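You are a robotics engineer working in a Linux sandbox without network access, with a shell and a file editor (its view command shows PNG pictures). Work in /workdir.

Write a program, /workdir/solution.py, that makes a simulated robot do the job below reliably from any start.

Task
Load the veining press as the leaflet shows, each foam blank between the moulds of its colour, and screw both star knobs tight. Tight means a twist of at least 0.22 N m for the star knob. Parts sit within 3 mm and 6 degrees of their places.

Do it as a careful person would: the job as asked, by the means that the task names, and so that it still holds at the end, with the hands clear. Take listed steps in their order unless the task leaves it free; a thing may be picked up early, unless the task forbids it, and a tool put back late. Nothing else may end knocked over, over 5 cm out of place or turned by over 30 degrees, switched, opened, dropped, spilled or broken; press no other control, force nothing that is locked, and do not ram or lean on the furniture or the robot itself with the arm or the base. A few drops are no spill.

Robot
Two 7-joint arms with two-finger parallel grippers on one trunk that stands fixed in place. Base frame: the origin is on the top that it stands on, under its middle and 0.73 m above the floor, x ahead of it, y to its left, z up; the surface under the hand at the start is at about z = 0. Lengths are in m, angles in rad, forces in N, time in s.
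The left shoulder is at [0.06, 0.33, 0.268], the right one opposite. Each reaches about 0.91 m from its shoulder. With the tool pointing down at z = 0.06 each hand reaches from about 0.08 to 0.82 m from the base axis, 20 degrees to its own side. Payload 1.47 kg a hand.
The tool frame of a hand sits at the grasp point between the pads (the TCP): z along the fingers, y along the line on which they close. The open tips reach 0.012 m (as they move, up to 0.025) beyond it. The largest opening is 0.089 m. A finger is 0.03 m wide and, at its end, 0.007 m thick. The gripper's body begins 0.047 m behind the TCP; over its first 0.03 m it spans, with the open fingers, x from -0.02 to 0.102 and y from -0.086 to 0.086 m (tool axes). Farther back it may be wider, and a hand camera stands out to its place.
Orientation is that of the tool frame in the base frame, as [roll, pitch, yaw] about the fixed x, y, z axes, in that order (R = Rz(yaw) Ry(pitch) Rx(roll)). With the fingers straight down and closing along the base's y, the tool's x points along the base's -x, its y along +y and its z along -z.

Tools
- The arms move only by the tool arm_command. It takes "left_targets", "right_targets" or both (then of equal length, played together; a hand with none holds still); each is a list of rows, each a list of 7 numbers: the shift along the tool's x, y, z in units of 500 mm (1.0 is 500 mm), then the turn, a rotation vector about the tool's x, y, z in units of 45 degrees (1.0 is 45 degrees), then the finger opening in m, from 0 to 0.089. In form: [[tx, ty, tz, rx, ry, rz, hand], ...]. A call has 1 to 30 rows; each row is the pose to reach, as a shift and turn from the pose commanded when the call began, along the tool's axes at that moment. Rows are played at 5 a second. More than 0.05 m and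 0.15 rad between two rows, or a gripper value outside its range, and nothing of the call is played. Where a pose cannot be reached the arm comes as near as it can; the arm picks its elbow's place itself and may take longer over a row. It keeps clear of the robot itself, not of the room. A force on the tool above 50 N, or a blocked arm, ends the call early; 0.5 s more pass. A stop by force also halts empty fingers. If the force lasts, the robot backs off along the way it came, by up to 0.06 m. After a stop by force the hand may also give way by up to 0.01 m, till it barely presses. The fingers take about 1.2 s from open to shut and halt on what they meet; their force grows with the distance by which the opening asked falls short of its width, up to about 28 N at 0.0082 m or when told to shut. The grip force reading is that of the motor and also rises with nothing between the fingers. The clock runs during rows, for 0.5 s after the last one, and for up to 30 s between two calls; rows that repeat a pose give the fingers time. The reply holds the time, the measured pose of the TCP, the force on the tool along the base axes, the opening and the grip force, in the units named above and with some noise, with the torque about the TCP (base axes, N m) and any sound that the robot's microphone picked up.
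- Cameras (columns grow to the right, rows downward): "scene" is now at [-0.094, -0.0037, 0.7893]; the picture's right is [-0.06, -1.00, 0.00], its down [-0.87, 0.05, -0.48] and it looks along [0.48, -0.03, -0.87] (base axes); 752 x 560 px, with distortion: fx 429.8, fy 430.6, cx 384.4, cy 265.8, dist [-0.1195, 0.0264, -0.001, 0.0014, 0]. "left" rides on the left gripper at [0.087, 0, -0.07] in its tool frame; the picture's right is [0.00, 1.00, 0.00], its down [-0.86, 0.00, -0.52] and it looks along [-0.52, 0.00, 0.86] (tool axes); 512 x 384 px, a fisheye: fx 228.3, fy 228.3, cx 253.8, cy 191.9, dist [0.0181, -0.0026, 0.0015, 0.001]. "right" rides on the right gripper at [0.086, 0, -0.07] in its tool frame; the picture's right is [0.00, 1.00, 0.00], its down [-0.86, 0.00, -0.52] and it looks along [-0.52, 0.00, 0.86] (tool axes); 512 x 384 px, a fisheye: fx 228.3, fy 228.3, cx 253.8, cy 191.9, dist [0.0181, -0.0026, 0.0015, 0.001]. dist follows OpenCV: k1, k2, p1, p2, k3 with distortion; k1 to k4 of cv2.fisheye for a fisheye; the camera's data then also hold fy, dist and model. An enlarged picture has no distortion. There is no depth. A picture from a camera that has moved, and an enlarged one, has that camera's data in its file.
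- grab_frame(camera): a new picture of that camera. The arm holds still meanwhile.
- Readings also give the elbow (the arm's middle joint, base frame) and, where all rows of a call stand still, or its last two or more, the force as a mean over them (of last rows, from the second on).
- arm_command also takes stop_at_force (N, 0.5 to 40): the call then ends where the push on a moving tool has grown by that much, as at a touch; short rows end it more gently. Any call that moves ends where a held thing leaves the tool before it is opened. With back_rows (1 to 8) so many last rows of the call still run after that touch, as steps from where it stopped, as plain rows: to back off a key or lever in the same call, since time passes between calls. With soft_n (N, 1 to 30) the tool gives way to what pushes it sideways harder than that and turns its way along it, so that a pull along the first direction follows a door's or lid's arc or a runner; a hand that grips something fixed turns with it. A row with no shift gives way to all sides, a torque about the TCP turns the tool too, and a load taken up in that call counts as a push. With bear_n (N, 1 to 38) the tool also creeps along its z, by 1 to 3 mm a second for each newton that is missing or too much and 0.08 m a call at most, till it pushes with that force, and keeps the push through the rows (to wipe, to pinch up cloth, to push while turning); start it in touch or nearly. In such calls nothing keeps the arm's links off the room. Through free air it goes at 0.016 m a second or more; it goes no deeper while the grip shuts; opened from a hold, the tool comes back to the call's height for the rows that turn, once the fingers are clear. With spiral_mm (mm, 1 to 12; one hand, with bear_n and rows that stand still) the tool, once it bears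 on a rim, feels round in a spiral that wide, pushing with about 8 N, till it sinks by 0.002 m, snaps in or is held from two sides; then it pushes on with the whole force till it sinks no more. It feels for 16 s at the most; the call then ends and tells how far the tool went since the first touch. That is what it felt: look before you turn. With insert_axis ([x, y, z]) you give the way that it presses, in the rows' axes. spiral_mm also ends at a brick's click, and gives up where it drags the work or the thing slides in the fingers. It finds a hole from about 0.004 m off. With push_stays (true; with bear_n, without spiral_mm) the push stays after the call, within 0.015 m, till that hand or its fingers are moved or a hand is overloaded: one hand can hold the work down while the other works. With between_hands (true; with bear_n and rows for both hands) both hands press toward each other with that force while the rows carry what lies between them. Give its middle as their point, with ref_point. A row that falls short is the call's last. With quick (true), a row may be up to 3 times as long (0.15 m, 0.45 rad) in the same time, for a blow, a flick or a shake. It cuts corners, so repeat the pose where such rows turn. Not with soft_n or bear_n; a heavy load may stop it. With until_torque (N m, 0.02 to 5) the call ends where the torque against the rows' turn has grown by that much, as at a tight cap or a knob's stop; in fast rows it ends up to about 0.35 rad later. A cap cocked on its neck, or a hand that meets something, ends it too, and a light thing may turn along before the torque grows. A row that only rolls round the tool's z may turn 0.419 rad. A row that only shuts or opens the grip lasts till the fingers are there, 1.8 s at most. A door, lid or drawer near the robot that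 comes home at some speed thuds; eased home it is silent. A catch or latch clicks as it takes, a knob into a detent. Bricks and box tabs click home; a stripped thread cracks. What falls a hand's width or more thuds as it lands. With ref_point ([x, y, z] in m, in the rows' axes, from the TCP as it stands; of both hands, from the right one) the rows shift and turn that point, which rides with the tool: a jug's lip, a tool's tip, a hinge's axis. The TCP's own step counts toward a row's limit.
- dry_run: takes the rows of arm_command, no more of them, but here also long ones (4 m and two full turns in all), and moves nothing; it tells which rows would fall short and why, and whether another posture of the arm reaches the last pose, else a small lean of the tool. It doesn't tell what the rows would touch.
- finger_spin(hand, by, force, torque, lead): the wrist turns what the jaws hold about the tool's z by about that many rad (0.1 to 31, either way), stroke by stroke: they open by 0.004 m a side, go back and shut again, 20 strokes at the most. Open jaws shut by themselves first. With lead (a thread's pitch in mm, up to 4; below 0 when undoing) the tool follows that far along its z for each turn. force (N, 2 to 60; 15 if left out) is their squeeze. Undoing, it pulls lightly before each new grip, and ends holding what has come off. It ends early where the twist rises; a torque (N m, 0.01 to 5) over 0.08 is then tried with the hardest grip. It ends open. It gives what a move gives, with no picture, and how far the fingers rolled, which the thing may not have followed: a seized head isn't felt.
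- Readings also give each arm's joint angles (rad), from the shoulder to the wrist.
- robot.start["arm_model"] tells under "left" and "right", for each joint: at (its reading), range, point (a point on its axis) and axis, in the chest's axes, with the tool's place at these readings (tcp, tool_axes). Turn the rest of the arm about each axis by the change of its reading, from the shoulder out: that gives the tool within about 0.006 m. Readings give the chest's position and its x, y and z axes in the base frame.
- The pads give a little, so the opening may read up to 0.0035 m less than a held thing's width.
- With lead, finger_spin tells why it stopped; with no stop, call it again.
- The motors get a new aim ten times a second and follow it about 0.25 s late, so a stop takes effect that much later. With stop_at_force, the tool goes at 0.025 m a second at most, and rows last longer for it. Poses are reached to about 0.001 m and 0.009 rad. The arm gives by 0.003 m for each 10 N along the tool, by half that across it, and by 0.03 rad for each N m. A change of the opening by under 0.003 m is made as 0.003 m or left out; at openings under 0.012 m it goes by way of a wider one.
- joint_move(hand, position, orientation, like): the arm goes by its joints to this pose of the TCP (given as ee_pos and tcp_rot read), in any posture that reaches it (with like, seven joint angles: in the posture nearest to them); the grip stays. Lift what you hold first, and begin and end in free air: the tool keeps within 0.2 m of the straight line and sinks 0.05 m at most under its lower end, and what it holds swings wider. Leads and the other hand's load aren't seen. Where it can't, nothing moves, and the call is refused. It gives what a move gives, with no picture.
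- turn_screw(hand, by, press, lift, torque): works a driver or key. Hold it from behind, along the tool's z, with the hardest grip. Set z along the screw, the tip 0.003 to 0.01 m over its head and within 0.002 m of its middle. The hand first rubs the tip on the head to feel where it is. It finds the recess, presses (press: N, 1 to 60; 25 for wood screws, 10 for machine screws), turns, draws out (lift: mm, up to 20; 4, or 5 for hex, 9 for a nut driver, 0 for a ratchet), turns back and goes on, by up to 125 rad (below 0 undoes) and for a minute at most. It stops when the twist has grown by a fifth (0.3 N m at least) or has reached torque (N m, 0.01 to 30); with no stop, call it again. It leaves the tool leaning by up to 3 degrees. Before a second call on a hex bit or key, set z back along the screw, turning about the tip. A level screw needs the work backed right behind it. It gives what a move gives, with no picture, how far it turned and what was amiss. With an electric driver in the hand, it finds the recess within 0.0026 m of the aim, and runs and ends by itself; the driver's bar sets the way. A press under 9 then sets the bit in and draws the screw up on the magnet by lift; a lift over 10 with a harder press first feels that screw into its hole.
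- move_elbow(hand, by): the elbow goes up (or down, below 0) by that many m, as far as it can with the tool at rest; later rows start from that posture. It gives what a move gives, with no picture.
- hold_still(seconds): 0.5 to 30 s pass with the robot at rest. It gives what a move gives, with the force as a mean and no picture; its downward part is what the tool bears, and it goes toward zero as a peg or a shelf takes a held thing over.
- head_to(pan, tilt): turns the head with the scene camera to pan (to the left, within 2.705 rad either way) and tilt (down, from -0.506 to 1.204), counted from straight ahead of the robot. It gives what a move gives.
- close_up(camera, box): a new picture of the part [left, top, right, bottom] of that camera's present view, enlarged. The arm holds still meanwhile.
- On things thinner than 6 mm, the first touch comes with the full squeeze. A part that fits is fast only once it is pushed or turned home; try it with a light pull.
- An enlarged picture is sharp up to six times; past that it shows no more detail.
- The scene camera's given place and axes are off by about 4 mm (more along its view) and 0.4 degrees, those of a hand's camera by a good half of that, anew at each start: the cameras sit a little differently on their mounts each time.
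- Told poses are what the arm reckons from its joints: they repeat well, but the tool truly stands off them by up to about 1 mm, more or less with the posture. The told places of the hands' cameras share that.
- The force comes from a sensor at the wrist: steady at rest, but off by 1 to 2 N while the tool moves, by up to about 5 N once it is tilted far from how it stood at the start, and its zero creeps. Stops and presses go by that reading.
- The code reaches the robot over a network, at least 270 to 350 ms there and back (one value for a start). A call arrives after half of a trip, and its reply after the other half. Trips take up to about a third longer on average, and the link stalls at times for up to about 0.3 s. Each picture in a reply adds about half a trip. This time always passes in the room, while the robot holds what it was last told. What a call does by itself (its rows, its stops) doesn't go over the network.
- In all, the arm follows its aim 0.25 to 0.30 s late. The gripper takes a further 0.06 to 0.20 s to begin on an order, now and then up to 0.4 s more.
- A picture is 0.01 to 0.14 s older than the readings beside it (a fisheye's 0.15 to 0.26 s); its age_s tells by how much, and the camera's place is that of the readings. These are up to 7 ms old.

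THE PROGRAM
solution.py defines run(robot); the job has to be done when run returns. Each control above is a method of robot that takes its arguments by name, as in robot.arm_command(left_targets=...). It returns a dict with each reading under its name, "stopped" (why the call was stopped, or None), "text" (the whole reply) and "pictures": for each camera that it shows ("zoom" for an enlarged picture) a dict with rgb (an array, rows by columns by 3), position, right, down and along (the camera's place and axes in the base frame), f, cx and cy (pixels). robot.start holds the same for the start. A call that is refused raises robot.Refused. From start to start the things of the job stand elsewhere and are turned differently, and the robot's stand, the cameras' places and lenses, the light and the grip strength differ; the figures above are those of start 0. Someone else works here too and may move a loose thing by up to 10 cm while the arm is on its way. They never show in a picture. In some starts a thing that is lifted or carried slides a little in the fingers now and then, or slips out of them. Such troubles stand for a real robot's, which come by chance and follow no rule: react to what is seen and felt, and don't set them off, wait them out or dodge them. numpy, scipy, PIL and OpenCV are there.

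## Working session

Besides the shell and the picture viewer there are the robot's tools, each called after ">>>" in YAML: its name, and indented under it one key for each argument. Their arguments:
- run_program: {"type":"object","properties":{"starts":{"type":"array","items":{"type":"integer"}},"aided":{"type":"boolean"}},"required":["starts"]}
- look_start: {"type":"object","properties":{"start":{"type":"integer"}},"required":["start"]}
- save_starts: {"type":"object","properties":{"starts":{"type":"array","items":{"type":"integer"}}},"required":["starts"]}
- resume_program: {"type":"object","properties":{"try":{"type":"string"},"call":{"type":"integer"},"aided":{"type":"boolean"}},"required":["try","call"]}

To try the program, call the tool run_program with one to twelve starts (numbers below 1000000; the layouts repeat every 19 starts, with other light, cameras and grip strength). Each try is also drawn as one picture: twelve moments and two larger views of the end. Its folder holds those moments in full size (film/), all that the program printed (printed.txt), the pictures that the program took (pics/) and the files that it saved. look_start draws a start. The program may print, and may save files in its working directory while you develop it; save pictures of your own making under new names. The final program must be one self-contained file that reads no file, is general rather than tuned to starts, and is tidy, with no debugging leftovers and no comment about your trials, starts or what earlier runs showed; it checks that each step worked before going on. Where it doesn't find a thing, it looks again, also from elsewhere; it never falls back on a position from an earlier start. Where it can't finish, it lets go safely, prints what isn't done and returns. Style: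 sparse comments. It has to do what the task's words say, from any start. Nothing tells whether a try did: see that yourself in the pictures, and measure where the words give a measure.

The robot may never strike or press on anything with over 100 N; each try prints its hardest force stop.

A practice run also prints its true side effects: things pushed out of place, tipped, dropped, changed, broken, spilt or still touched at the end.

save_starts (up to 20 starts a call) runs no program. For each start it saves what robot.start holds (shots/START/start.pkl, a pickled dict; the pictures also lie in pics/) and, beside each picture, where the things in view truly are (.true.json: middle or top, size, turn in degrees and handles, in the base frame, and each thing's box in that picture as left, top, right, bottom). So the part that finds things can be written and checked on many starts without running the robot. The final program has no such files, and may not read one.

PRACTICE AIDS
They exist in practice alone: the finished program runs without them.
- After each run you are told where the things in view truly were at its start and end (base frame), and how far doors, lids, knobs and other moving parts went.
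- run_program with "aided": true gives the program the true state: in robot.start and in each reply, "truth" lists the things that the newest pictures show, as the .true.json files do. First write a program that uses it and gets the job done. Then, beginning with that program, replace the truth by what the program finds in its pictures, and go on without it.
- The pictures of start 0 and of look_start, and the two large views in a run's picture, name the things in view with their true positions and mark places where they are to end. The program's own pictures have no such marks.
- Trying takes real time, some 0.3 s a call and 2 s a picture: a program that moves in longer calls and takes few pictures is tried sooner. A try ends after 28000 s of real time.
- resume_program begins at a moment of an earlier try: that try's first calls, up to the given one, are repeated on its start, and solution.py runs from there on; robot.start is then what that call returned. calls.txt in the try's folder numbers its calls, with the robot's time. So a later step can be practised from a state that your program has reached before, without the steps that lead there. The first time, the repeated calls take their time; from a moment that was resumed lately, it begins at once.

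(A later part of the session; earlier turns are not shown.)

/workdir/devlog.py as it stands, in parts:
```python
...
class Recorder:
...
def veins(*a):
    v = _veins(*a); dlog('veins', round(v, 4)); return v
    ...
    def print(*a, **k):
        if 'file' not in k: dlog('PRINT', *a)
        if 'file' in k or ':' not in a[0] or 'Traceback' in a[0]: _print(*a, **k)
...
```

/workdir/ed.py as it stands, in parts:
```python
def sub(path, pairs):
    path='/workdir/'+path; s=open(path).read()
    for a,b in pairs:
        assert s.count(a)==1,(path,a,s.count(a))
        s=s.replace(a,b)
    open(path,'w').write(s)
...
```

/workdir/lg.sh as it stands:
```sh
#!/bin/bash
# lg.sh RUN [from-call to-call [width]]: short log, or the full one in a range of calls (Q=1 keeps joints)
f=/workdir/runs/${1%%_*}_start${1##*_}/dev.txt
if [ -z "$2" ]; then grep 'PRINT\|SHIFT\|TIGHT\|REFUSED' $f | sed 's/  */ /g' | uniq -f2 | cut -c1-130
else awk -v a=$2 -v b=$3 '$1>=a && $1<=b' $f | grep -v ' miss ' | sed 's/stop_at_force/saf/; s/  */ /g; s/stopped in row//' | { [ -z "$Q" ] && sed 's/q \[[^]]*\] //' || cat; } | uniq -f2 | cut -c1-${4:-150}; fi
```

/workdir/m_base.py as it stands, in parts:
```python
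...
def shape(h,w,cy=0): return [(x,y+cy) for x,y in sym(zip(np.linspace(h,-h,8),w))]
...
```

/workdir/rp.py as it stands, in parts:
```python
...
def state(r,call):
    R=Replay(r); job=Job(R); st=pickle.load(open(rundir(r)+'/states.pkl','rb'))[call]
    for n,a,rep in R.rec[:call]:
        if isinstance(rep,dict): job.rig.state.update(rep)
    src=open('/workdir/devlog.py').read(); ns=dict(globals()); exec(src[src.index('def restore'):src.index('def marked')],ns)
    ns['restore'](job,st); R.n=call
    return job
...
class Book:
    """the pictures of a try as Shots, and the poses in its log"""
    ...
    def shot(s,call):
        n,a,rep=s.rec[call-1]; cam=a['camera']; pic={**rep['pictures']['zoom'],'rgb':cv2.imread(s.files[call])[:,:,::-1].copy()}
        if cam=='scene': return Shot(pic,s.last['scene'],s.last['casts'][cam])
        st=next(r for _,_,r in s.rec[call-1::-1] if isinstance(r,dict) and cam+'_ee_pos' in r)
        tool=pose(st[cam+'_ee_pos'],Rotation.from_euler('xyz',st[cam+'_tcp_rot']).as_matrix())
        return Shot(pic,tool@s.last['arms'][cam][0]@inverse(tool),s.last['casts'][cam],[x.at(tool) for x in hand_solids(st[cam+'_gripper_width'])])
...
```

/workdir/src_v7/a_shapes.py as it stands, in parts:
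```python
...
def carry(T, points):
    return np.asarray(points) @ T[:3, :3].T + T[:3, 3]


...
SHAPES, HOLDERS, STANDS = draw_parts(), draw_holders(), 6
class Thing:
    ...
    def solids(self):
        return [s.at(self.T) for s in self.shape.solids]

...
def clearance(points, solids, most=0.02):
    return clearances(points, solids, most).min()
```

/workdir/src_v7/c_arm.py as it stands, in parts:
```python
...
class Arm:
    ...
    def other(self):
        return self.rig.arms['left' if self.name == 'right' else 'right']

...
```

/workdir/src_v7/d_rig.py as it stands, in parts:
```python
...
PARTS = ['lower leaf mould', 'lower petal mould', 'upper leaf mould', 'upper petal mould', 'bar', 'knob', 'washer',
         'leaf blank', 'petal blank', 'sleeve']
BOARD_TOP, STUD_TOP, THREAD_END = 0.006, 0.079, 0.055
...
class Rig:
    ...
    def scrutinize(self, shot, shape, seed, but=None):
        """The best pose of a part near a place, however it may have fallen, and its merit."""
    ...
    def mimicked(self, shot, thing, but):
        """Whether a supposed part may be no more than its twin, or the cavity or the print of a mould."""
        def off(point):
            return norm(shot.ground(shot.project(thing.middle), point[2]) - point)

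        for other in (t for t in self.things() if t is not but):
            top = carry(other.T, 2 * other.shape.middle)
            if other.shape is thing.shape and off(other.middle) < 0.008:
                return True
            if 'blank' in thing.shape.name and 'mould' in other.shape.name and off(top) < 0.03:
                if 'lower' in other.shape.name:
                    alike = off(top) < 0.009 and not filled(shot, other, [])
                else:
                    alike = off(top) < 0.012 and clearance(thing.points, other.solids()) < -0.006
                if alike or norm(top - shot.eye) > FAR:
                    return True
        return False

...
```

```bash
cd /workdir && python - <<'E'
from ed import *
sub('src/d_rig.py',[("alike = off(top) < 0.012 and clearance(thing.points, other.solids()) < -0.006","alike = off(top) < 0.015 and not abs(veins(shot, carry(thing.T, thing.shape.core))) < 0.04")])
E
./build.sh; python lint.py; cat > t.py <<'E'
from rp import *
src=open('/workdir/devlog.py').read(); ns=dict(globals()); exec(src[src.index('def restore'):src.index('def marked')],ns)
sh=SHAPES['petal blank']
def test(rig,shot):
    out=[]
    for d in ((0,0),(.008,0),(-.008,0),(0,.008),(0,-.008)):
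        m,T=rig.scrutinize(shot,sh,np.array([.339+d[0],.3685+d[1],.02])); out.append('%.2f'%m+(' %s v%.2f'%((T[:3,3]*1000).round(),veins(shot,carry(T,sh.core))) if m else ''))
    return out
B=Book('038_160'); job=state('038_160',105); rig=job.rig
for c in (107,113,115): print(c,*test(rig,B.shot(c)))
B=Book('044_160')
for c in (117,119,123,150): print(c,*test(rig,B.shot(c-101)))
E
python t.py
```

```text
unused def run
107 0.00 0.00 0.00 0.00 0.00
113 0.00 0.00 0.00 0.00 0.00
115 0.00 0.00 0.00 0.00 0.00
117 0.00 0.00 0.00 0.00 0.00
119 0.00 0.00 0.00 0.00 0.00
123 0.95 [341. 366.  28.] v-0.04 0.95 [341. 366.  29.] v-0.04 0.00 0.95 [341. 366.  29.] v-0.04 0.95 [341. 366.  28.] v-0.04
150 0.00 0.00 0.00 0.00 0.00
```

```bash
cd /workdir && sed -i 's/carry(thing.T, thing.shape.core))) < 0.04/carry(thing.T, thing.shape.core))) < 0.02/' src/d_rig.py && ./build.sh && python t.py | grep 123; python mkresume.py 038_160:101 && ./build.sh devlog.py resume.py x4.py
```

```text
123 0.00 0.00 0.00 0.00 0.00
038_160 resume at call 101
```

>>> resume_program:
  try: "038_start160"
  call: 101

```text
start 160: the program ran to its end; ended at 813 s after 318 calls; force stops 0; side effects: none; picture: runs/045_start160/film.png
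truly, at the start (base frame, m): lower leaf mould middle [0.239, 0.455, 0.015], turned -90.0 degrees; leaf blank middle [0.239, 0.29, 0.017], turned -90.0 degrees; upper leaf mould middle [0.239, 0.37, 0.016], turned -90.0 degrees; stop sleeve middle [0.202, 0.067, 0.022], turned 49.0 degrees; thick washer middle [0.239, -0.155, 0.017], turned -90.0 degrees; lower petal mould middle [0.339, 0.455, 0.015], turned -90.0 degrees; petal blank middle [0.341, 0.287, 0.017], turned -93.0 degrees; upper petal mould middle [0.339, 0.37, 0.016], turned -90.0 degrees; stop sleeve middle [0.459, -0.182, 0.022], turned -84.0 degrees; thick washer middle [0.339, -0.155, 0.017], turned -90.0 degrees; press bar middle [0.383, 0.209, 0.023], turned -84.0 degrees; star knob middle [0.239, -0.257, 0.016], turned -139.0 degrees; star knob middle [0.339, -0.24, 0.016], turned -90.0 degrees; press leaflet middle [0.6, 0.104, 0.133], turned -91.0 degrees; press project board middle [0.324, 0.1, 0.009], turned -90.0 degrees; press base middle [0.284, 0.1, 0.046], turned -90.0 degrees
truly, at the end (base frame, m): lower leaf mould middle [0.285, 0.137, 0.027], turned -90.0 degrees; leaf blank middle [0.284, 0.137, 0.03], turned -90.0 degrees; upper leaf mould middle [0.239, 0.37, 0.016], turned -90.0 degrees; stop sleeve middle [0.202, 0.067, 0.022], turned 49.0 degrees; thick washer middle [0.239, -0.155, 0.017], turned -90.0 degrees; lower petal mould middle [0.284, 0.062, 0.027], turned -90.0 degrees; petal blank middle [0.285, 0.063, 0.03], turned 90.0 degrees; upper petal mould middle [0.33, 0.54, 0.01], turned -60.0 degrees; stop sleeve middle [0.459, -0.182, 0.022], turned -84.0 degrees; thick washer middle [0.339, -0.155, 0.017], turned -90.0 degrees; press bar middle [0.386, 0.21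, 0.018], turned -88.0 degrees; star knob middle [0.239, -0.257, 0.016], turned -139.0 degrees; star knob middle [0.339, -0.24, 0.016], turned -90.0 degrees
calls 419 time 812.5 cpu 50
```

```bash
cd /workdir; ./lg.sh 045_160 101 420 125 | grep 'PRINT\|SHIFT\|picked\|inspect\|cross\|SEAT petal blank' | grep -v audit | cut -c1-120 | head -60
```

```text
 104 185.1 inspect bar True [387.1 208.47 12.16] r[ 3.88 -237.6 36.15]
 110 196.1 cross petal blank 0.9 0.92 [354.1 283.58 28.6 ] r[-2231.39 -5.33 2210.97]
 110 196.1 inspect petal blank True [354.1 283.58 28.6 ] r[-2231.39 -5.33 2210.97]
 110 196.1 PRINT placing the petal blank: the petal blank cannot be taken as planned
 123 213.2 inspect petal blank True [354.1 283.58 28.6 ] r[-2231.39 -5.33 2210.97]
 127 226.4 picked petal blank left cost 5.92 lean 0.01 open 0.011 hold [ 1.35 0.93 34.11] r[ 1203. -1211.83 1206.52]
 133 242.2 SHIFT petal blank True
 136 243.8 inspect petal blank True [329.92 458.15 28.37] r[ 2089.4 260.61 -2089.4 ]
 140 250.8 inspect petal blank True [330.02 457.91 28.36] r[ 2089.27 260.84 -2089.27]
 144 263.8 picked petal blank left cost 2.0 lean 0.0 open 0.042 hold [ 0.9 -0.08 15.03] r[ -3.14 -1568.8 -0.64]
 150 277.6 SHIFT petal blank True
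 153 279.0 inspect petal blank True [409.44 456.7 28.37] r[-1279.13 1162.56 1279.13]
 153 279.0 SHIFT drag petal blank False
 157 284.2 inspect petal blank True [409.36 456.65 28.37] r[-1278.44 1163.04 1278.44]
 161 297.3 picked petal blank left cost 2.0 lean 0.0 open 0.042 hold [ 1.33 0.27 16.13] r[ -4.92 -1570.79 -3.98]
 167 314.1 SHIFT petal blank True
 170 315.5 inspect petal blank True [407.59 540.08 22.39] r[ 421.69 1529.35 -421.69]
 170 315.5 SHIFT drag petal blank False
 174 320.4 inspect petal blank True [407.87 540.23 22.39] r[ 423.11 1529.07 -423.11]
 178 334.1 picked petal blank left cost 2.01 lean 0.0 open 0.042 hold [ 0.78 -0.04 15.31] r[ -0.85 -1574.79 -3.36]
 184 350.0 SHIFT petal blank True
 187 351.4 inspect petal blank True [331.05 537.76 22.39] r[-1912.35 536.57 1912.35]
 187 351.4 SHIFT drag petal blank False
 191 356.1 inspect petal blank True [331.32 537.86 22.39] r[-1910.68 538.87 1910.68]
 195 369.6 picked petal blank left cost 2.0 lean 0.0 open 0.042 hold [ 1.23 -0.62 14.4 ] r[ 0.29 -1568.79 -5.35]
 201 383.9 SHIFT petal blank True
 204 385.2 inspect petal blank True [411.77 457.3 28.37] r[-1600.85 897.57 1600.85]
 204 385.2 SHIFT drag petal blank False
 208 390.6 inspect petal blank True [411.75 457.34 28.36] r[-1600.36 898.04 1600.36]
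 212 403.9 picked petal blank left cost 2.0 lean 0.0 open 0.042 hold [ 1.26 0.3 15.54] r[ 0.11 -1573.8 2.62]
 218 418.6 SHIFT petal blank True
 221 419.9 inspect petal blank True [332. 541.24 22.39] r[ 1575.33 922. -1575.34]
 221 419.9 SHIFT drag petal blank False
 225 424.8 inspect petal blank True [332.04 541.41 22.39] r[ 1576.2 921.18 -1576.21]
 229 438.1 picked petal blank left cost 2.0 lean 0.0 open 0.042 hold [ 1.32 -0.64 14.81] r[ 6.9 -1575.8 4.43]
 235 452.4 SHIFT petal blank True
 238 453.8 inspect petal blank True [409.59 541.43 22.39] r[ 1197.57 1216.62 -1197.58]
 238 453.8 SHIFT drag petal blank False
 242 458.6 inspect petal blank True [409.41 541.62 22.39] r[ 1199.14 1215.62 -1199.14]
 246 472.5 picked petal blank left cost 2.0 lean 0.0 open 0.042 hold [ 0.56 -0.17 15.61] r[ 4.82 -1574.79 -3.97]
 252 487.6 SHIFT petal blank True
 255 488.9 inspect petal blank True [331.28 538.24 22.39] r[-1896.89 557.73 1896.89]
 255 488.9 SHIFT drag petal blank False
 259 493.7 inspect petal blank True [331.28 538.26 22.39] r[-1897.2 557.31 1897.2 ]
 263 507.5 picked petal blank left cost 2.0 lean 0.0 open 0.042 hold [ 0.62 -0.28 16.01] r[ 1.59 -1572.8 -0.91]
 269 525.2 SHIFT petal blank True
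 272 526.6 inspect petal blank True [410.07 539.94 22.39] r[ 356.39 1541.25 -356.4 ]
 272 526.6 SHIFT drag petal blank False
 276 531.9 inspect petal blank True [409.96 539.61 22.39] r[ 357.25 1541.11 -357.25]
 280 545.6 picked petal blank left cost 2.0 lean 0.0 open 0.042 hold [ 0.98 -0.14 15.61] r[ 2.03 -1570.8 1.1 ]
 286 561.6 SHIFT petal blank True
 289 563.0 inspect petal blank True [410.01 457.46 28.37] r[-1562.69 933.87 1562.69]
 289 563.0 SHIFT drag petal blank False
 292 566.2 inspect upper petal mould True [338.79 368.69 5.97] r[ 0. 0. -2.31]
 296 571.5 inspect upper petal mould True [338.76 368.65 6.01] r[ 0. 0. -2.77]
 300 584.7 picked upper petal mould left cost 0.11 lean 0.0 open 0.072 hold [ 0.08 -0.21 31.19] r[-2220.27 2219.02 -0.46
 306 599.0 SHIFT upper petal mould True
 309 601.4 inspect petal blank True [410.06 457.23 28.37] r[-1561.92 934.59 1561.92]
 309 601.4 SHIFT drag petal blank False
 313 607.4 inspect petal blank True [410.03 457.38 28.37] r[-1564.11 932.55 1564.11]
```

```bash
cd /workdir && ls && wc -l src/*.py
```

```text
build.sh
c1.npy
dev.py
dev.txt
devlog.py
ed.py
ev.py
exp.py
fuzz.py
hs.py
kin.py
lg.sh
lint.py
m1.png
m2.png
m3.png
m_base.py
m_parts.py
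meas.py
mfit.py
mkresume.py
mont.py
pics
resume.py
rp.py
runs
shots
solution.py
src
src_v0
src_v1
src_v2
src_v3
src_v4
src_v5
src_v6
src_v7
start0
stats.py
t.py
t1.py
t2.py
t3.py
t4.py
t5.py
t6.py
t7.py
tv.py
x1.py
x2.py
x3.py
x4.py
xcore.py
xik.py
   334 src/a_shapes.py
   423 src/b_vision.py
   293 src/c_arm.py
   472 src/d_rig.py
   867 src/e_task.py
  2389 total
```

```bash
cd /workdir && grep -n "def \|^class " src/e_task.py
```

```text
8:class Grasp:
11:    def __init__(self, tips, R, width, cost):
16:def pinches(name):
34:def grasps(shape):
64:def lean(T):
68:def lean_cost(T):
72:def cramped(point):
77:def variants(shape, T):
83:def nearest_variant(shape, T, like):
91:class Handler:
94:    def __init__(self, robot):
98:    def surroundings(self, thing=None, floor=0.0):
104:    def hand_gap(self, T, opening, solids):
112:    def rate(self, arm, T, openings, solids):
127:    def landing(self, arm, hold, width, goals, steepest, solids, known):
139:    def covered(self, thing):
143:    def unseen(self, thing):
147:    def burdened(self, blank):
152:    def pins(self, thing):
157:    def cocked(self, thing):
161:    def plan(self, thing, goals, arms, steepest):
190:    def above(self, arm, T, height=HOVER):
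197:    def rise(self, arm):
203:    def approach(self, plan):
225:    def feel_floor(self, arm, T, width):
233:    def pick(self, plan):
264:    def measure_hold(self, arm):
290:    def release(self, arm):
297:    def spots(self, shape, near, but):
316:    def resting(self, thing, but=None):
322:        def rank(R):
330:    def lay_down(self, arm, goal):
343:    def put_aside(self, arm):
354:    def shift(self, thing):
366:    def slides(self, thing):
372:        def merit(by):
385:    def plan_drag(self, thing):
404:    def drag(self, thing):
428:    def loosen(self, seat):
434:    def hinders(self, neighbour, thing, goals):
440:    def free(self, thing, goals):
475:class Seat:
478:    def __init__(self, name, y, z, mouth, on=None):
483:    def hidden(self, filled):
488:def leaflet():
497:class Job(Handler):
498:    def __init__(self, robot):
502:    def seat_pose(self, seat):
508:    def aim_at(self, arm, seat, end, sway):
514:    def caught_end(self, arm, idle):
521:    def measure_mould(self, seat, shots):
531:    def slide_down(self, arm, seat, T):
539:    def insert(self, arm, seat, goal):
579:    def view_seat(self, arm, seat):
606:    def check_seat(self, arm, seat, views=(None, 1.6, -2.6)):
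622:    def landed(self, seat, place, views):
630:    def find(self, seat):
651:    def nudge(self, blank, seat):
685:    def fill(self, seat):
710:    def audit(self):
720:    def advance(self, seats):
729:    def load(self, seats):
733:    def measure_knob(self, arm, seat):
741:    def reach_knob(self, arm, seat):
759:    def run_down(self, arm, knob):
777:    def tighten(self, arm, idle):
789:    def screw(self, seat):
806:    def regroup(self, doubt_base=False):
819:    def persist(self, what, step, done, tries=36):
839:    def work(self):
848:    def finish(self):
861:def run(robot):
```

```bash
cd /workdir && sed -n 1,474p src/e_task.py
```

```text
# ---------------------------------------------------------------- grasps

HOVER = 0.112
STEEPEST = 1.1


class Grasp:
    """The tool's pose on a part, the part's width there, and what speaks against it."""

    def __init__(self, tips, R, width, cost):
        self.width, self.cost = width * MM, cost
        self.T = pose(np.array(tips) * MM, R) @ pose((0, 0, -tip_depth(self.width)))


def pinches(name):
    """Where a part can be pinched: yaw, place along x, width, cost, sideways shifts, heights of the tips."""
    if 'mould' in name:
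        heights = (7.5, 11, 2.5) if 'lower' in name else (9, 12.5, 2.5)
        return [(k * 90, 0, 58 if k % 2 else 48, 0, (0, 9, -9), heights) for k in range(4)]
    if 'blank' in name:
        x, width = (-6.4, 29) if 'leaf' in name else (7.5, 33)
        return [(k * 90, *((0, 44.8, 5) if k % 2 else (x, width, 0)), (0,), (-2.2,)) for k in range(4)]
    if name == 'bar':
        return [(k * 90, 0, 52, 0, (0, 15, -15, 30, -30, 45, -45, 70, -70, 98, -98), (2.5,)) for k in (1, 3)]
    if name == 'knob':
        return [(k * 30, 0, 39 if k % 2 else 34.5, 3 * (k % 2), (0, 5, -5), (7, 2.5)) for k in range(12)]
    if name == 'sleeve':
        return [(k * 30, 0, 18, 0, (0, 3.5, -3.5, 7, -7), (14, 2.5)) for k in range(12)]
    return [(k * 30, 0, 24, 0, (0,), (-0.8, 1.0)) for k in range(12)]


@functools.cache
def grasps(shape):
    found, top = [], shape.size[2] / MM
    pitches = range(-165, 181, 15) if top > 15 else (0, 15, -15) if top > 10 else range(-90, 91, 15)
    for (yaw, x, width, cost, shifts, heights), pitch in itertools.product(pinches(shape.name), pitches):
        R = turn(2, math.radians(yaw))
        along, corner = math.cos(math.radians(pitch)), 16 * abs(math.sin(math.radians(pitch)))
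        reach = 2 * (top < 10 and pitch != 0)
        if abs(along) < 0.3 or reach:
            levels = [top / 2]
        else:
            levels = [h + corner for h in heights] if along > 0 else [top - heights[-1] - corner]
        for shift, (rank, z) in itertools.product(shifts, enumerate(levels)):
            if z < top - 2 or len(levels) == 1 or rank == len(levels) - 1:
                axes = R @ DOWN @ turn(1, math.radians(pitch))
                found.append(Grasp(R @ (shift, 0, z) + (x, 0, 0) + reach * axes[:, 2], axes, width,
                                   cost + 7 * abs(shift) * MM / shape.radius + 1.2 * rank + reach))
    # Off a bare floor, only the corners of the pads get hold of a blank.
    pitches = (12, -12, 25, -25, 40, -40) if 'blank' in shape.name else ()
    for (yaw, x, width, cost, *_), pitch, z in itertools.product(pinches(shape.name), pitches, (0.4, -2)):
        axes = turn(2, math.radians(yaw)) @ DOWN @ turn(1, math.radians(pitch))
        tips = (x, 0, z + 2 * abs(axes[2, 0])) + 14 * np.sign(axes[2, 0]) * axes[:, 0]
        found.append(Grasp(tips, axes, width, cost + 1 + z / 5))
    # A blank that stands on edge is taken by its faces.
    for out, side, depth in itertools.product(lift(circle(1, n=12), 0), (UP, -UP), (5, 9) * ('blank' in shape.name)):
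        rim = shape.points[(shape.points @ out).argmax(), :2] / MM
        axes = np.column_stack([np.cross(out, side), side, -out])
        found.append(Grasp((*rim, 1) - depth * out, axes, 2, 8 - depth / 4))
    return found


def lean(T):
    return math.acos(min(1.0, -T[2, 2]))


def lean_cost(T):
    return 6 * lean(T)


def cramped(point):
    """How much too near a place is to the arms' feet."""
    return 0.6 * (max(0.0, 0.27 - norm(abs(point[:2]) - SHOULDER[:2])) + max(0.0, 0.22 - point[0]))


def variants(shape, T):
    """The poses in which a part looks the same."""
    period = shape.period or math.pi / 6
    return [T @ pose(R=turn(2, k * period)) for k in range(round(2 * math.pi / period))]


def nearest_variant(shape, T, like):
    yaw = yaw_of(inverse(T) @ like)
    return T @ pose(R=turn(2, yaw - wrap(yaw, shape.period) if shape.period else yaw))


Plan = namedtuple('Plan', 'cost arm thing grasp opening joints goal goals steepest')


class Handler:
    """Takes parts up and lays them down."""

    def __init__(self, robot):
        self.rig = Rig(robot)
        self.failed, self.tried, self.source, self.disturbed = [], [], None, False

    def surroundings(self, thing=None, floor=0.0):
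        """The solids round a part: those that a hand may touch from above, and those to keep off."""
        solids = [TABLE] + self.rig.board.solids() + self.rig.obstacles(thing)
        level = max(BOARD_TOP, floor) + 0.0012
        return [s for s in solids if s.top < level], [s for s in solids if s.top >= level]

    def hand_gap(self, T, opening, solids):
        floors, walls = solids
        points = carry(T, hand_points(opening))
        if clearance(points, floors) < 0.0002:
            return 0.0
        studs = carry(inverse(T) @ self.rig.base.T, STUD_POINTS)
        return min(clearance(points, walls, 0.008), clearance(studs, BODY_SOLIDS) - 0.005)

    def rate(self, arm, T, openings, solids):
        """The cost of bringing the hand down to a pose, with the posture and the opening for it."""
        options = [(np.inf, None)]
        for rank, opening in enumerate(openings):
            gap = self.hand_gap(T, opening, solids)
            options += [(3 * (1 - gap / 0.008) ** 2 + 0.4 * rank ** 2, opening)] * int(gap > 0.0008)
        cost, opening = min(options, key=first)
        if opening:
            joints, strained = arm.posture(T)
            if joints is not None:
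                high = arm.posture(shifted(T, (HOVER + 0.04 - T[2, 3]) * UP), joints)[0]
                if high is not None and abs(high - joints).max() < 0.9:
                    return cost + strained + 0.3 * strain(high) + lean_cost(T), joints, opening
        return np.inf, None, None

    def landing(self, arm, hold, width, goals, steepest, solids, known):
        """The cheapest of the goals for a part that is held so, and its cost."""
        best, slant = (np.inf, None), 0.3 if width > 0.005 else 0.7
        for goal in goals:
            T = goal @ hold
            key = arm.name, width, T.round(3).tobytes()
            if lean(T) < steepest and abs(T[2, 1]) < slant and lean_cost(T) < best[0]:
                if key not in known:
                    known[key] = self.rate(arm, T, [width + 0.006], solids)[0]
                best = min(best, (known[key], goal), key=first)
        return best

    def covered(self, thing):
        return any(clearance(thing.points, t.shadows()) < min(-0.002, clearance(t.points, thing.shadows()))
                   for t in self.rig.loose if t is not thing)

    def unseen(self, thing):
        """Whether a part is known only from afar, and would show from close by."""
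        return not thing.views and (thing.shape.name == 'bar' or not self.covered(thing))

    def burdened(self, blank):
        """Whether a part lies on a blank, or may do so as seen from afar."""
        near = [t for t in self.rig.loose if t is not blank and clearance(blank.points * (1, 1, 0), t.shadows()) < 0]
        return self.covered(blank) or any(map(self.unseen, near))

    def pins(self, thing):
        """The points of the studs that lie within a part, lowest first."""
        studs = carry(self.rig.base.T, STUD_POINTS)
        return sorted(studs[clearances(studs, thing.solids(), 0.01) < 0.002], key=lambda p: p[2])

    def cocked(self, thing):
        """Whether the bar hangs aslant on a stud; then it locks unless it is lifted right at that stud."""
        return thing.shape.name == 'bar' and abs(thing.T[2, 1]) > 0.08 and bool(self.pins(thing))

    def plan(self, thing, goals, arms, steepest):
        """The best way for one of the arms to take a thing and to lay it in one of the goal poses."""
        if self.covered(thing) or thing.misses >= 3:
            return None
        solids, there = self.surroundings(thing, thing.points[:, 2].min()), self.surroundings(thing)
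        best, known, options = None, {}, []
        ups = np.array([goal[2, :3] for goal in goals])
        spares = MM * np.array([9, 5] if thing.shape.size[2] < 0.006 else [14, 9, 5])
        holds = grasps(thing.shape)
        if self.cocked(thing):
            pin = carry(inverse(thing.T), self.pins(thing)[0])
            holds = [grasp for grasp in holds if abs(grasp.T[1, 3] - pin[1]) < 0.012]
        for arm, grasp in itertools.product(arms, holds):
            T, least = thing.T @ grasp.T, math.acos(min(1.0, (-ups @ grasp.T[:3, 2]).max()))
            if lean(T) < STEEPEST and abs(T[2, 1]) < 0.7 and least < steepest:
                cost = grasp.cost + 4 * max(0.0, arm.side * (T[1, 3] - self.rig.base.T[1, 3]) + 0.05)
                cost += 2 * self.failed.count((arm, grasp)) + 6 * abs(T[2, 1])
                cost += 0.4 * norm(spin_of(T[:3, :3] @ arm.aim[:3, :3].T))
                options.append((cost + lean_cost(T) + 6 * least, cost, arm, grasp, T))
        for bound, cost, arm, grasp, T in sorted(options, key=first):
            if best and bound >= best.cost:
                break
            more, joints, opening = self.rate(arm, T, grasp.width + spares, solids)
            if cost + more < (best.cost if best else np.inf):
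                last, goal = self.landing(arm, grasp.T, grasp.width, goals, steepest, there, known)
                if cost + more + last < (best.cost if best else np.inf):
                    best = Plan(cost + more + last, arm, thing, grasp, opening, joints, goal, goals, steepest)
        return best

    def above(self, arm, T, height=HOVER):
        """The pose over T at which the hand and its load are that high."""
        points = hand_points(arm.opening)
        if arm.held:
            points = np.concatenate([points, carry(arm.held.T, arm.held.shape.corners)])
        return shifted(T, (height - carry(T, points)[:, 2].min()) * UP)

    def rise(self, arm):
        T = self.above(arm, arm.aim)
        pinned = arm.held and self.pins(Thing(arm.held.shape, arm.tool @ arm.held.T))
        if T[2, 3] > arm.aim[2, 3] + 0.002 and arm.move(T, guard=10 if pinned else None, step=0.016) and pinned:
            raise Trouble(f'the {self.release(arm).shape.name} is stuck on a stud')

    def approach(self, plan):
        """Brings the open hand over the thing and looks closely; returns the plan as it stands after that."""
        rig, arm, thing = self.rig, plan.arm, plan.thing
        rig.park(arm.other)
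        for _ in range(3):
            self.failed.append((arm, plan.grasp))
            arm.travel(self.above(arm, thing.T @ plan.grasp.T), plan.joints)
            self.failed.pop()
            arm.grip(plan.opening)
            if not rig.inspect(arm, thing):
                raise Trouble(f'the {thing.shape.name} is not where it was')
            plan = self.plan(thing, plan.goals, [arm], plan.steepest)
            if not plan:
                raise Trouble(f'the {thing.shape.name} cannot be taken as planned')
            T = thing.T @ plan.grasp.T
            if norm(spin_of(T[:3, :3] @ arm.aim[:3, :3].T)) < 0.35 and norm((T - arm.aim)[:2, 3]) < 0.03:
                break
        else:
            arm.travel(self.above(arm, T), plan.joints)
        arm.grip(plan.opening)
        return plan

    def feel_floor(self, arm, T, width):
        """Touches the floor near the pose T, and leaves the tips room to sink as they shut to the width."""
        free = arm.reading('wrist_force')[2]
        arm.move(shifted(T, -0.004 * UP), guard=3, gently=0.026)
        sink = tip_depth(width) - tip_depth(arm.width) + GIVE * max(0.0, arm.reading('wrist_force')[2] - free)
        if sink > 0.0007:
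            arm.move(shifted(arm.aim, (sink - 0.0004) * UP))

    def pick(self, plan):
        plan = self.approach(plan)
        rig, arm, thing, width = self.rig, plan.arm, plan.thing, plan.grasp.width
        name, T = thing.shape.name, thing.T @ plan.grasp.T
        self.failed.append((arm, plan.grasp))
        thing.misses += 1
        self.disturbed |= thing in rig.strays()
        entry = shifted(T, 0.025 * (UP - T[:3, 1] * T[2, 1]))
        arm.move(self.above(arm, entry, HOVER - 0.015))
        blocked = abs(T[2, 1]) > 0.04 and arm.move(entry, guard=5)
        hand = carry(T, hand_points(width))
        scant = 'blank' in name and hand[:, 2].min() > thing.middle[2] - 0.0015
        low = clearance(hand, self.surroundings(thing, thing.points[:, 2].min())[0]) < 0.0015
        if (low or scant) and not blocked:
            self.feel_floor(arm, T, width)
        elif not blocked:
            arm.move(T, guard=5, gently=0.02)
        if arm.tool[2, 3] > T[2, 3] + 0.0035:
            raise Trouble(f'the fingers met something over the {name}')
        arm.grip(width - (0.0045 if 'blank' in name else 0.012), 0.003 if low or 'blank' in name else WIDEST)
        if abs(arm.width - width) > (0.006 if name == 'knob' else 0.003) or arm.reading('finger_force') < 3:
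            arm.grip(plan.opening)
            raise Trouble(f'the fingers missed the {name}')
        rig.loose.remove(thing)
        rig.reconsider(thing.shape)
        self.source = thing.T
        arm.held, arm.held_width = Thing(thing.shape, inverse(arm.tool) @ thing.T), arm.width
        self.rise(arm)
        self.failed.pop()
        return plan

    def measure_hold(self, arm):
        """Measures how the part lies in the fingers."""
        held, tool = arm.held, arm.tool
        shape, before = held.shape, tool @ held.T
        if shape.radius > 0.1:
            shots = [arm.look(carry(before, (0, y * MM, 0.012)), 0.045) for y in STUDS]
        else:
            shots = [arm.look(carry(before, shape.middle), shape.radius + 0.01)]
        arm.check_hold()
        axes, best = tool[:3, :3], (0, None)
        slides = itertools.product((0, -0.005, 0.005), (0, 0.004, 0.008), (0, -0.2, 0.2))
        for x, z, pitch in sorted(slides, key=np.count_nonzero):
            guess = tool @ pose((x, 0, z + 0.02), turn(1, pitch)) @ pose((0, 0, -0.02)) @ held.T
            T, found, share = refine(shots, shape, guess, [0.004, 0.0015, 0.004, 0.01, 0.12, 0.03], 3 * MM, axes=axes)
            best = max(best, (found * (share > 0.1), T), key=first)
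            if best[0] > 0.85:
                break
        found, T = best
        if found < 0.72:
            raise Trouble(f'the {shape.name} does not show in the fingers')
        tilt = np.cross(T[:3, 2], before[:3, 2])
        if norm(tilt) < 0.04 and shape.radius < 0.1:
            guess = lying(shape, carry(T, shape.middle), spin(tilt) @ T[:3, :3])
            T = refine(shots, shape, guess, [0.004, 0.0015, 0.002, 0.002, 0.004, 0.03], 1.5 * MM, axes=axes)[0]
        held.T = inverse(tool) @ T

    def release(self, arm):
        thing, arm.held = Thing(arm.held.shape, arm.tool @ arm.held.T), None
        self.rig.last_seen[thing.shape.name] = thing.middle
        arm.grip(arm.held_width + 0.007)
        self.rise(arm)
        return thing

    def spots(self, shape, near, but):
        """A few free and level places for a part, near a point."""
        rig, solids, options = self.rig, self.rig.obstacles(but), []
        radius, n = (0.03, 4) if shape.radius > 0.1 else (shape.radius, 0)
        spine = np.outer(np.arange(-n, n + 1) * 0.026, (0, 1, 0))
        for x, y in itertools.product(np.arange(0.15, rig.board.T[0, 3] + 0.14, 0.02), np.arange(-0.42, 0.45, 0.02)):
            point = np.array([x, y + rig.board.T[1, 3], 0.008])
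            gap = clearance(point + spine, solids, 0.06 + radius) - radius
            rim = lift(circle(radius, n=4), 0)
            grounds = {rig.ground(point + p) for p in np.concatenate([spine[0] + rim, spine[-1] + rim])}
            if gap > 0.012 and len(grounds) == 1:
                merit = gap - 0.08 * norm(point - near) - cramped(point)
                options.append((merit, point * (1, 1, 0) + grounds.pop() * UP))
        chosen = []
        for _, point in sorted(options, key=lambda option: -option[0]):
            if len(chosen) < 5 and all(norm(point - other) > 0.08 for other in chosen):
                chosen.append(point)
        return chosen

    def resting(self, thing, but=None):
        """Lists of poses for a part at free places: first upright, then otherwise, at last as it now leans."""
        shape = thing.shape
        yaws = np.arange(0, 2 * math.pi, math.pi if shape.radius > 0.1 else math.pi / 6)
        spots = self.spots(shape, thing.middle, but)

        def rank(R):
            return round(abs(R[2, 2]) if shape.flip else R[2, 2])

        groups = [list(turns) for _, turns in itertools.groupby(shape.rests, rank)]
        for turns in groups + [[turn(2, -yaw_of(thing.T)) @ thing.T[:3, :3]]] if spots else ():
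            yield [lying(shape, spot + (standing(shape, R) + 0.003) * UP, turn(2, yaw) @ R)
                   for R in turns for spot in spots for yaw in yaws]

    def lay_down(self, arm, goal):
        T = goal @ inverse(arm.held.T)
        arm.travel(self.above(arm, T), arm.posture(T)[0])
        with suppress(Trouble):
            self.measure_hold(arm)
        if not arm.held:
            raise Trouble('a part slipped out')
        T = goal @ inverse(arm.held.T)
        arm.move(self.above(arm, T, HOVER - 0.015))
        arm.move(self.above(arm, T, carry(goal, arm.held.shape.corners)[:, 2].min() - 0.007), guard=4, gently=0.01)
        thing = self.release(arm)
        self.rig.enter(Thing(thing.shape, shifted(thing.T, (goal[2, 3] - 0.003 - thing.T[2, 3]) * UP)))

    def put_aside(self, arm):
        """Lays down what the hand holds, at a free place or else where it came from."""
        for goals in self.resting(Thing(arm.held.shape, arm.tool @ arm.held.T)):
            goal = self.landing(arm, inverse(arm.held.T), arm.held_width, goals, STEEPEST, self.surroundings(), {})[1]
            if goal is not None:
                with suppress(Trouble):
                    self.lay_down(arm, goal)
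            if not arm.held:
                return
        self.lay_down(arm, shifted(self.source, 0.003 * UP))

    def shift(self, thing):
        """Moves a part to a free place, as near to upright as one grasp allows; returns whether it could."""
        if self.unseen(thing):
            self.rig.visit(thing)
        for goals in self.resting(thing, thing):
            plan = self.plan(thing, goals, self.rig.arms.values(), STEEPEST)
            if plan:
                plan = self.pick(plan)
                self.lay_down(plan.arm, plan.goal)
                return True
        return False

    def slides(self, thing):
        """The level shifts that take a part into more open room, best first."""
        rig, points = self.rig, thing.points + 0.0015 * UP
        solids = [s for s in rig.obstacles(thing) + rig.board.solids() if s.top > points[:, 2].min()]
        around, options = rig.obstacles(thing), []

        def merit(by):
            gaps = clearances((points + by) * (1, 1, 0), around, 0.04)
            return 0.5 * gaps.min() + gaps.mean() - cramped(thing.middle + by) - 0.03 * norm(by)

        least, now = min(clearance(points, solids) - MM, 2 * MM), merit(np.zeros(3))
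        for way in lift(circle(0.01, n=16), 0):
            for by in np.outer(range(1, 14), way):
                if clearance(points + by, solids) < least:
                    break
                if len({rig.ground(p + by) for p in points[::8]} | {rig.ground(thing.middle)}) == 1:
                    options.append((now - merit(by), by))
        return [by for loss, by in sorted(options, key=first) if loss < -0.002]

    def plan_drag(self, thing):
        """An arm, its pose and posture with the shut fingertips on a part, and a shift; None where there is none."""
        bottom, top = np.percentile(thing.points[:, 2], (0, 100))
        solids, own, hands = self.surroundings(thing, min(bottom, 0.024)), thing.solids(), []
        for arm, k, pitch in itertools.product(self.rig.arms.values(), range(12), (0, 0.45, -0.45)):
            R = turn(2, k * math.pi / 6) @ DOWN @ turn(1, pitch)
            T = pose((*thing.middle[:2], top + MM), R) @ pose((0.016 * np.sign(R[2, 0].round(3)), 0, -tip_depth(0)))
            while T[2, 3] > bottom + 0.025 and clearance(carry(T, finger_points(MM, 1)), own) > 1.5 * MM:
                T = shifted(T, -MM * UP)
            cost, joints, _ = self.rate(arm, T, [MM], solids)
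            hands += [(cost, arm, T, joints)] * int(cost < np.inf)
        sink = (thing.middle[2] - bottom) * UP * ('blank' in thing.shape.name)
        for by, (_, arm, T, joints) in itertools.product(self.slides(thing)[:30], sorted(hands, key=first)[:16]):
            way = (shifted(T, share * by - sink) for share in np.linspace(1, 0.1, 10))
            if all(self.hand_gap(V, MM, ([], solids[1])) > 0.0008 for V in way):
                last = arm.posture(shifted(T, by), joints)[0]
                if last is not None and abs(last - joints).max() < 0.9:
                    return arm, T, joints, by

    def drag(self, thing):
        """Slides a part into the open under the fingertips; returns whether it could."""
        rig, plan = self.rig, not self.covered(thing) and self.plan_drag(thing)
        if plan:
            rig.visit(thing, plan[0])
            plan = self.plan_drag(thing)
        if not plan:
            return False
        arm, T, joints, by = plan
        rig.park(arm.other)
        arm.travel(self.above(arm, T), joints)
        arm.grip(0.0)
        self.disturbed = True
        arm.move(shifted(T, -0.007 * UP), guard=3, gently=0.03)
        if arm.tool[2, 3] > T[2, 3] + 0.004:
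            raise Trouble(f'the fingers met something over the {thing.shape.name}')
        start, end = arm.aim, shifted(arm.aim, by)
        arm.play([arm.row(partway(start, end, max(0.0, share))) for share in np.linspace(-0.1, 1, 28)], end, bear_n=4)
        thing.T = shifted(thing.T, 0.95 * (arm.tool - start)[:3, 3] * (1, 1, 0))
        thing.views = thing.misses = 0
        self.rise(arm)
        arm.grip(0.05)
        return True

    def loosen(self, seat):
        """Counts a seated mould as loose again, so that it can be moved out of the way."""
        self.rig.loose.append(self.rig.placed(seat))
        self.rig.unseat(seat)
        return True

    def hinders(self, neighbour, thing, goals):
        self.rig.loose.remove(neighbour)
        plan = self.plan(thing, goals, self.rig.arms.values(), STEEPEST)
        self.rig.loose.append(neighbour)
        return plan is not None

    def free(self, thing, goals):
        """Makes a part easier to take: moves it or, if it is hemmed in, a neighbour."""
        rig = self.rig
        gaps = {t: clearance(thing.points, t.shadows(), 0.06) for t in rig.loose if t is not thing}
        near = sorted((t for t in gaps if gaps[t] < 0.06), key=gaps.get)
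        unseen = [t for t in [thing] + near if gaps.get(t, 0) < 0.025 and self.unseen(t)]
        if unseen:
            return rig.visit(max(unseen, key=lambda t: t.shape.radius))
        ways = [(self.shift, t) for t in [thing] + [t for t in near if self.hinders(t, thing, goals)]]
        ways += [(way, t) for t in [thing] + near for way in (self.shift, self.drag) if (way, t) not in ways]
        empty = {s: rig.placed(s) for s in rig.seated if 'lower' in s.name and all(t.on is not s for t in rig.seated)}
        ways += [(self.loosen, s) for s, mould in empty.items()
                 if clearance(thing.points, mould.shadows()) < 0.015 and not self.covered(mould)]
        for way, t in sorted(ways, key=lambda option: self.tried.count((option[0], option[1].shape)) // 2):
            self.tried.append((way, t.shape))
            if way(t):
                if t in near:
                    thing.views = thing.misses = 0
                return
            self.tried.pop()
        rig.forget(thing)
        raise Trouble(f'the {thing.shape.name} cannot be taken')


# ---------------------------------------------------------------- the job

KNOB_DOWN = 0.061
STAR, STROKE = math.pi / 3, 4 * math.pi / 3
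SINK = 1.25 * MM * STROKE / (2 * math.pi)
YIELDING, SPIRAL = dict(bear_n=5, soft_n=1), dict(bear_n=8, spiral_mm=3)
SWAYS = MM * np.array([0, 0, 1.5, -1.5, 2.5, -2.5])
PATIENCE = 1500  # s for one step
TWIST = 0.37  # N m, well over the 0.22 asked for
```

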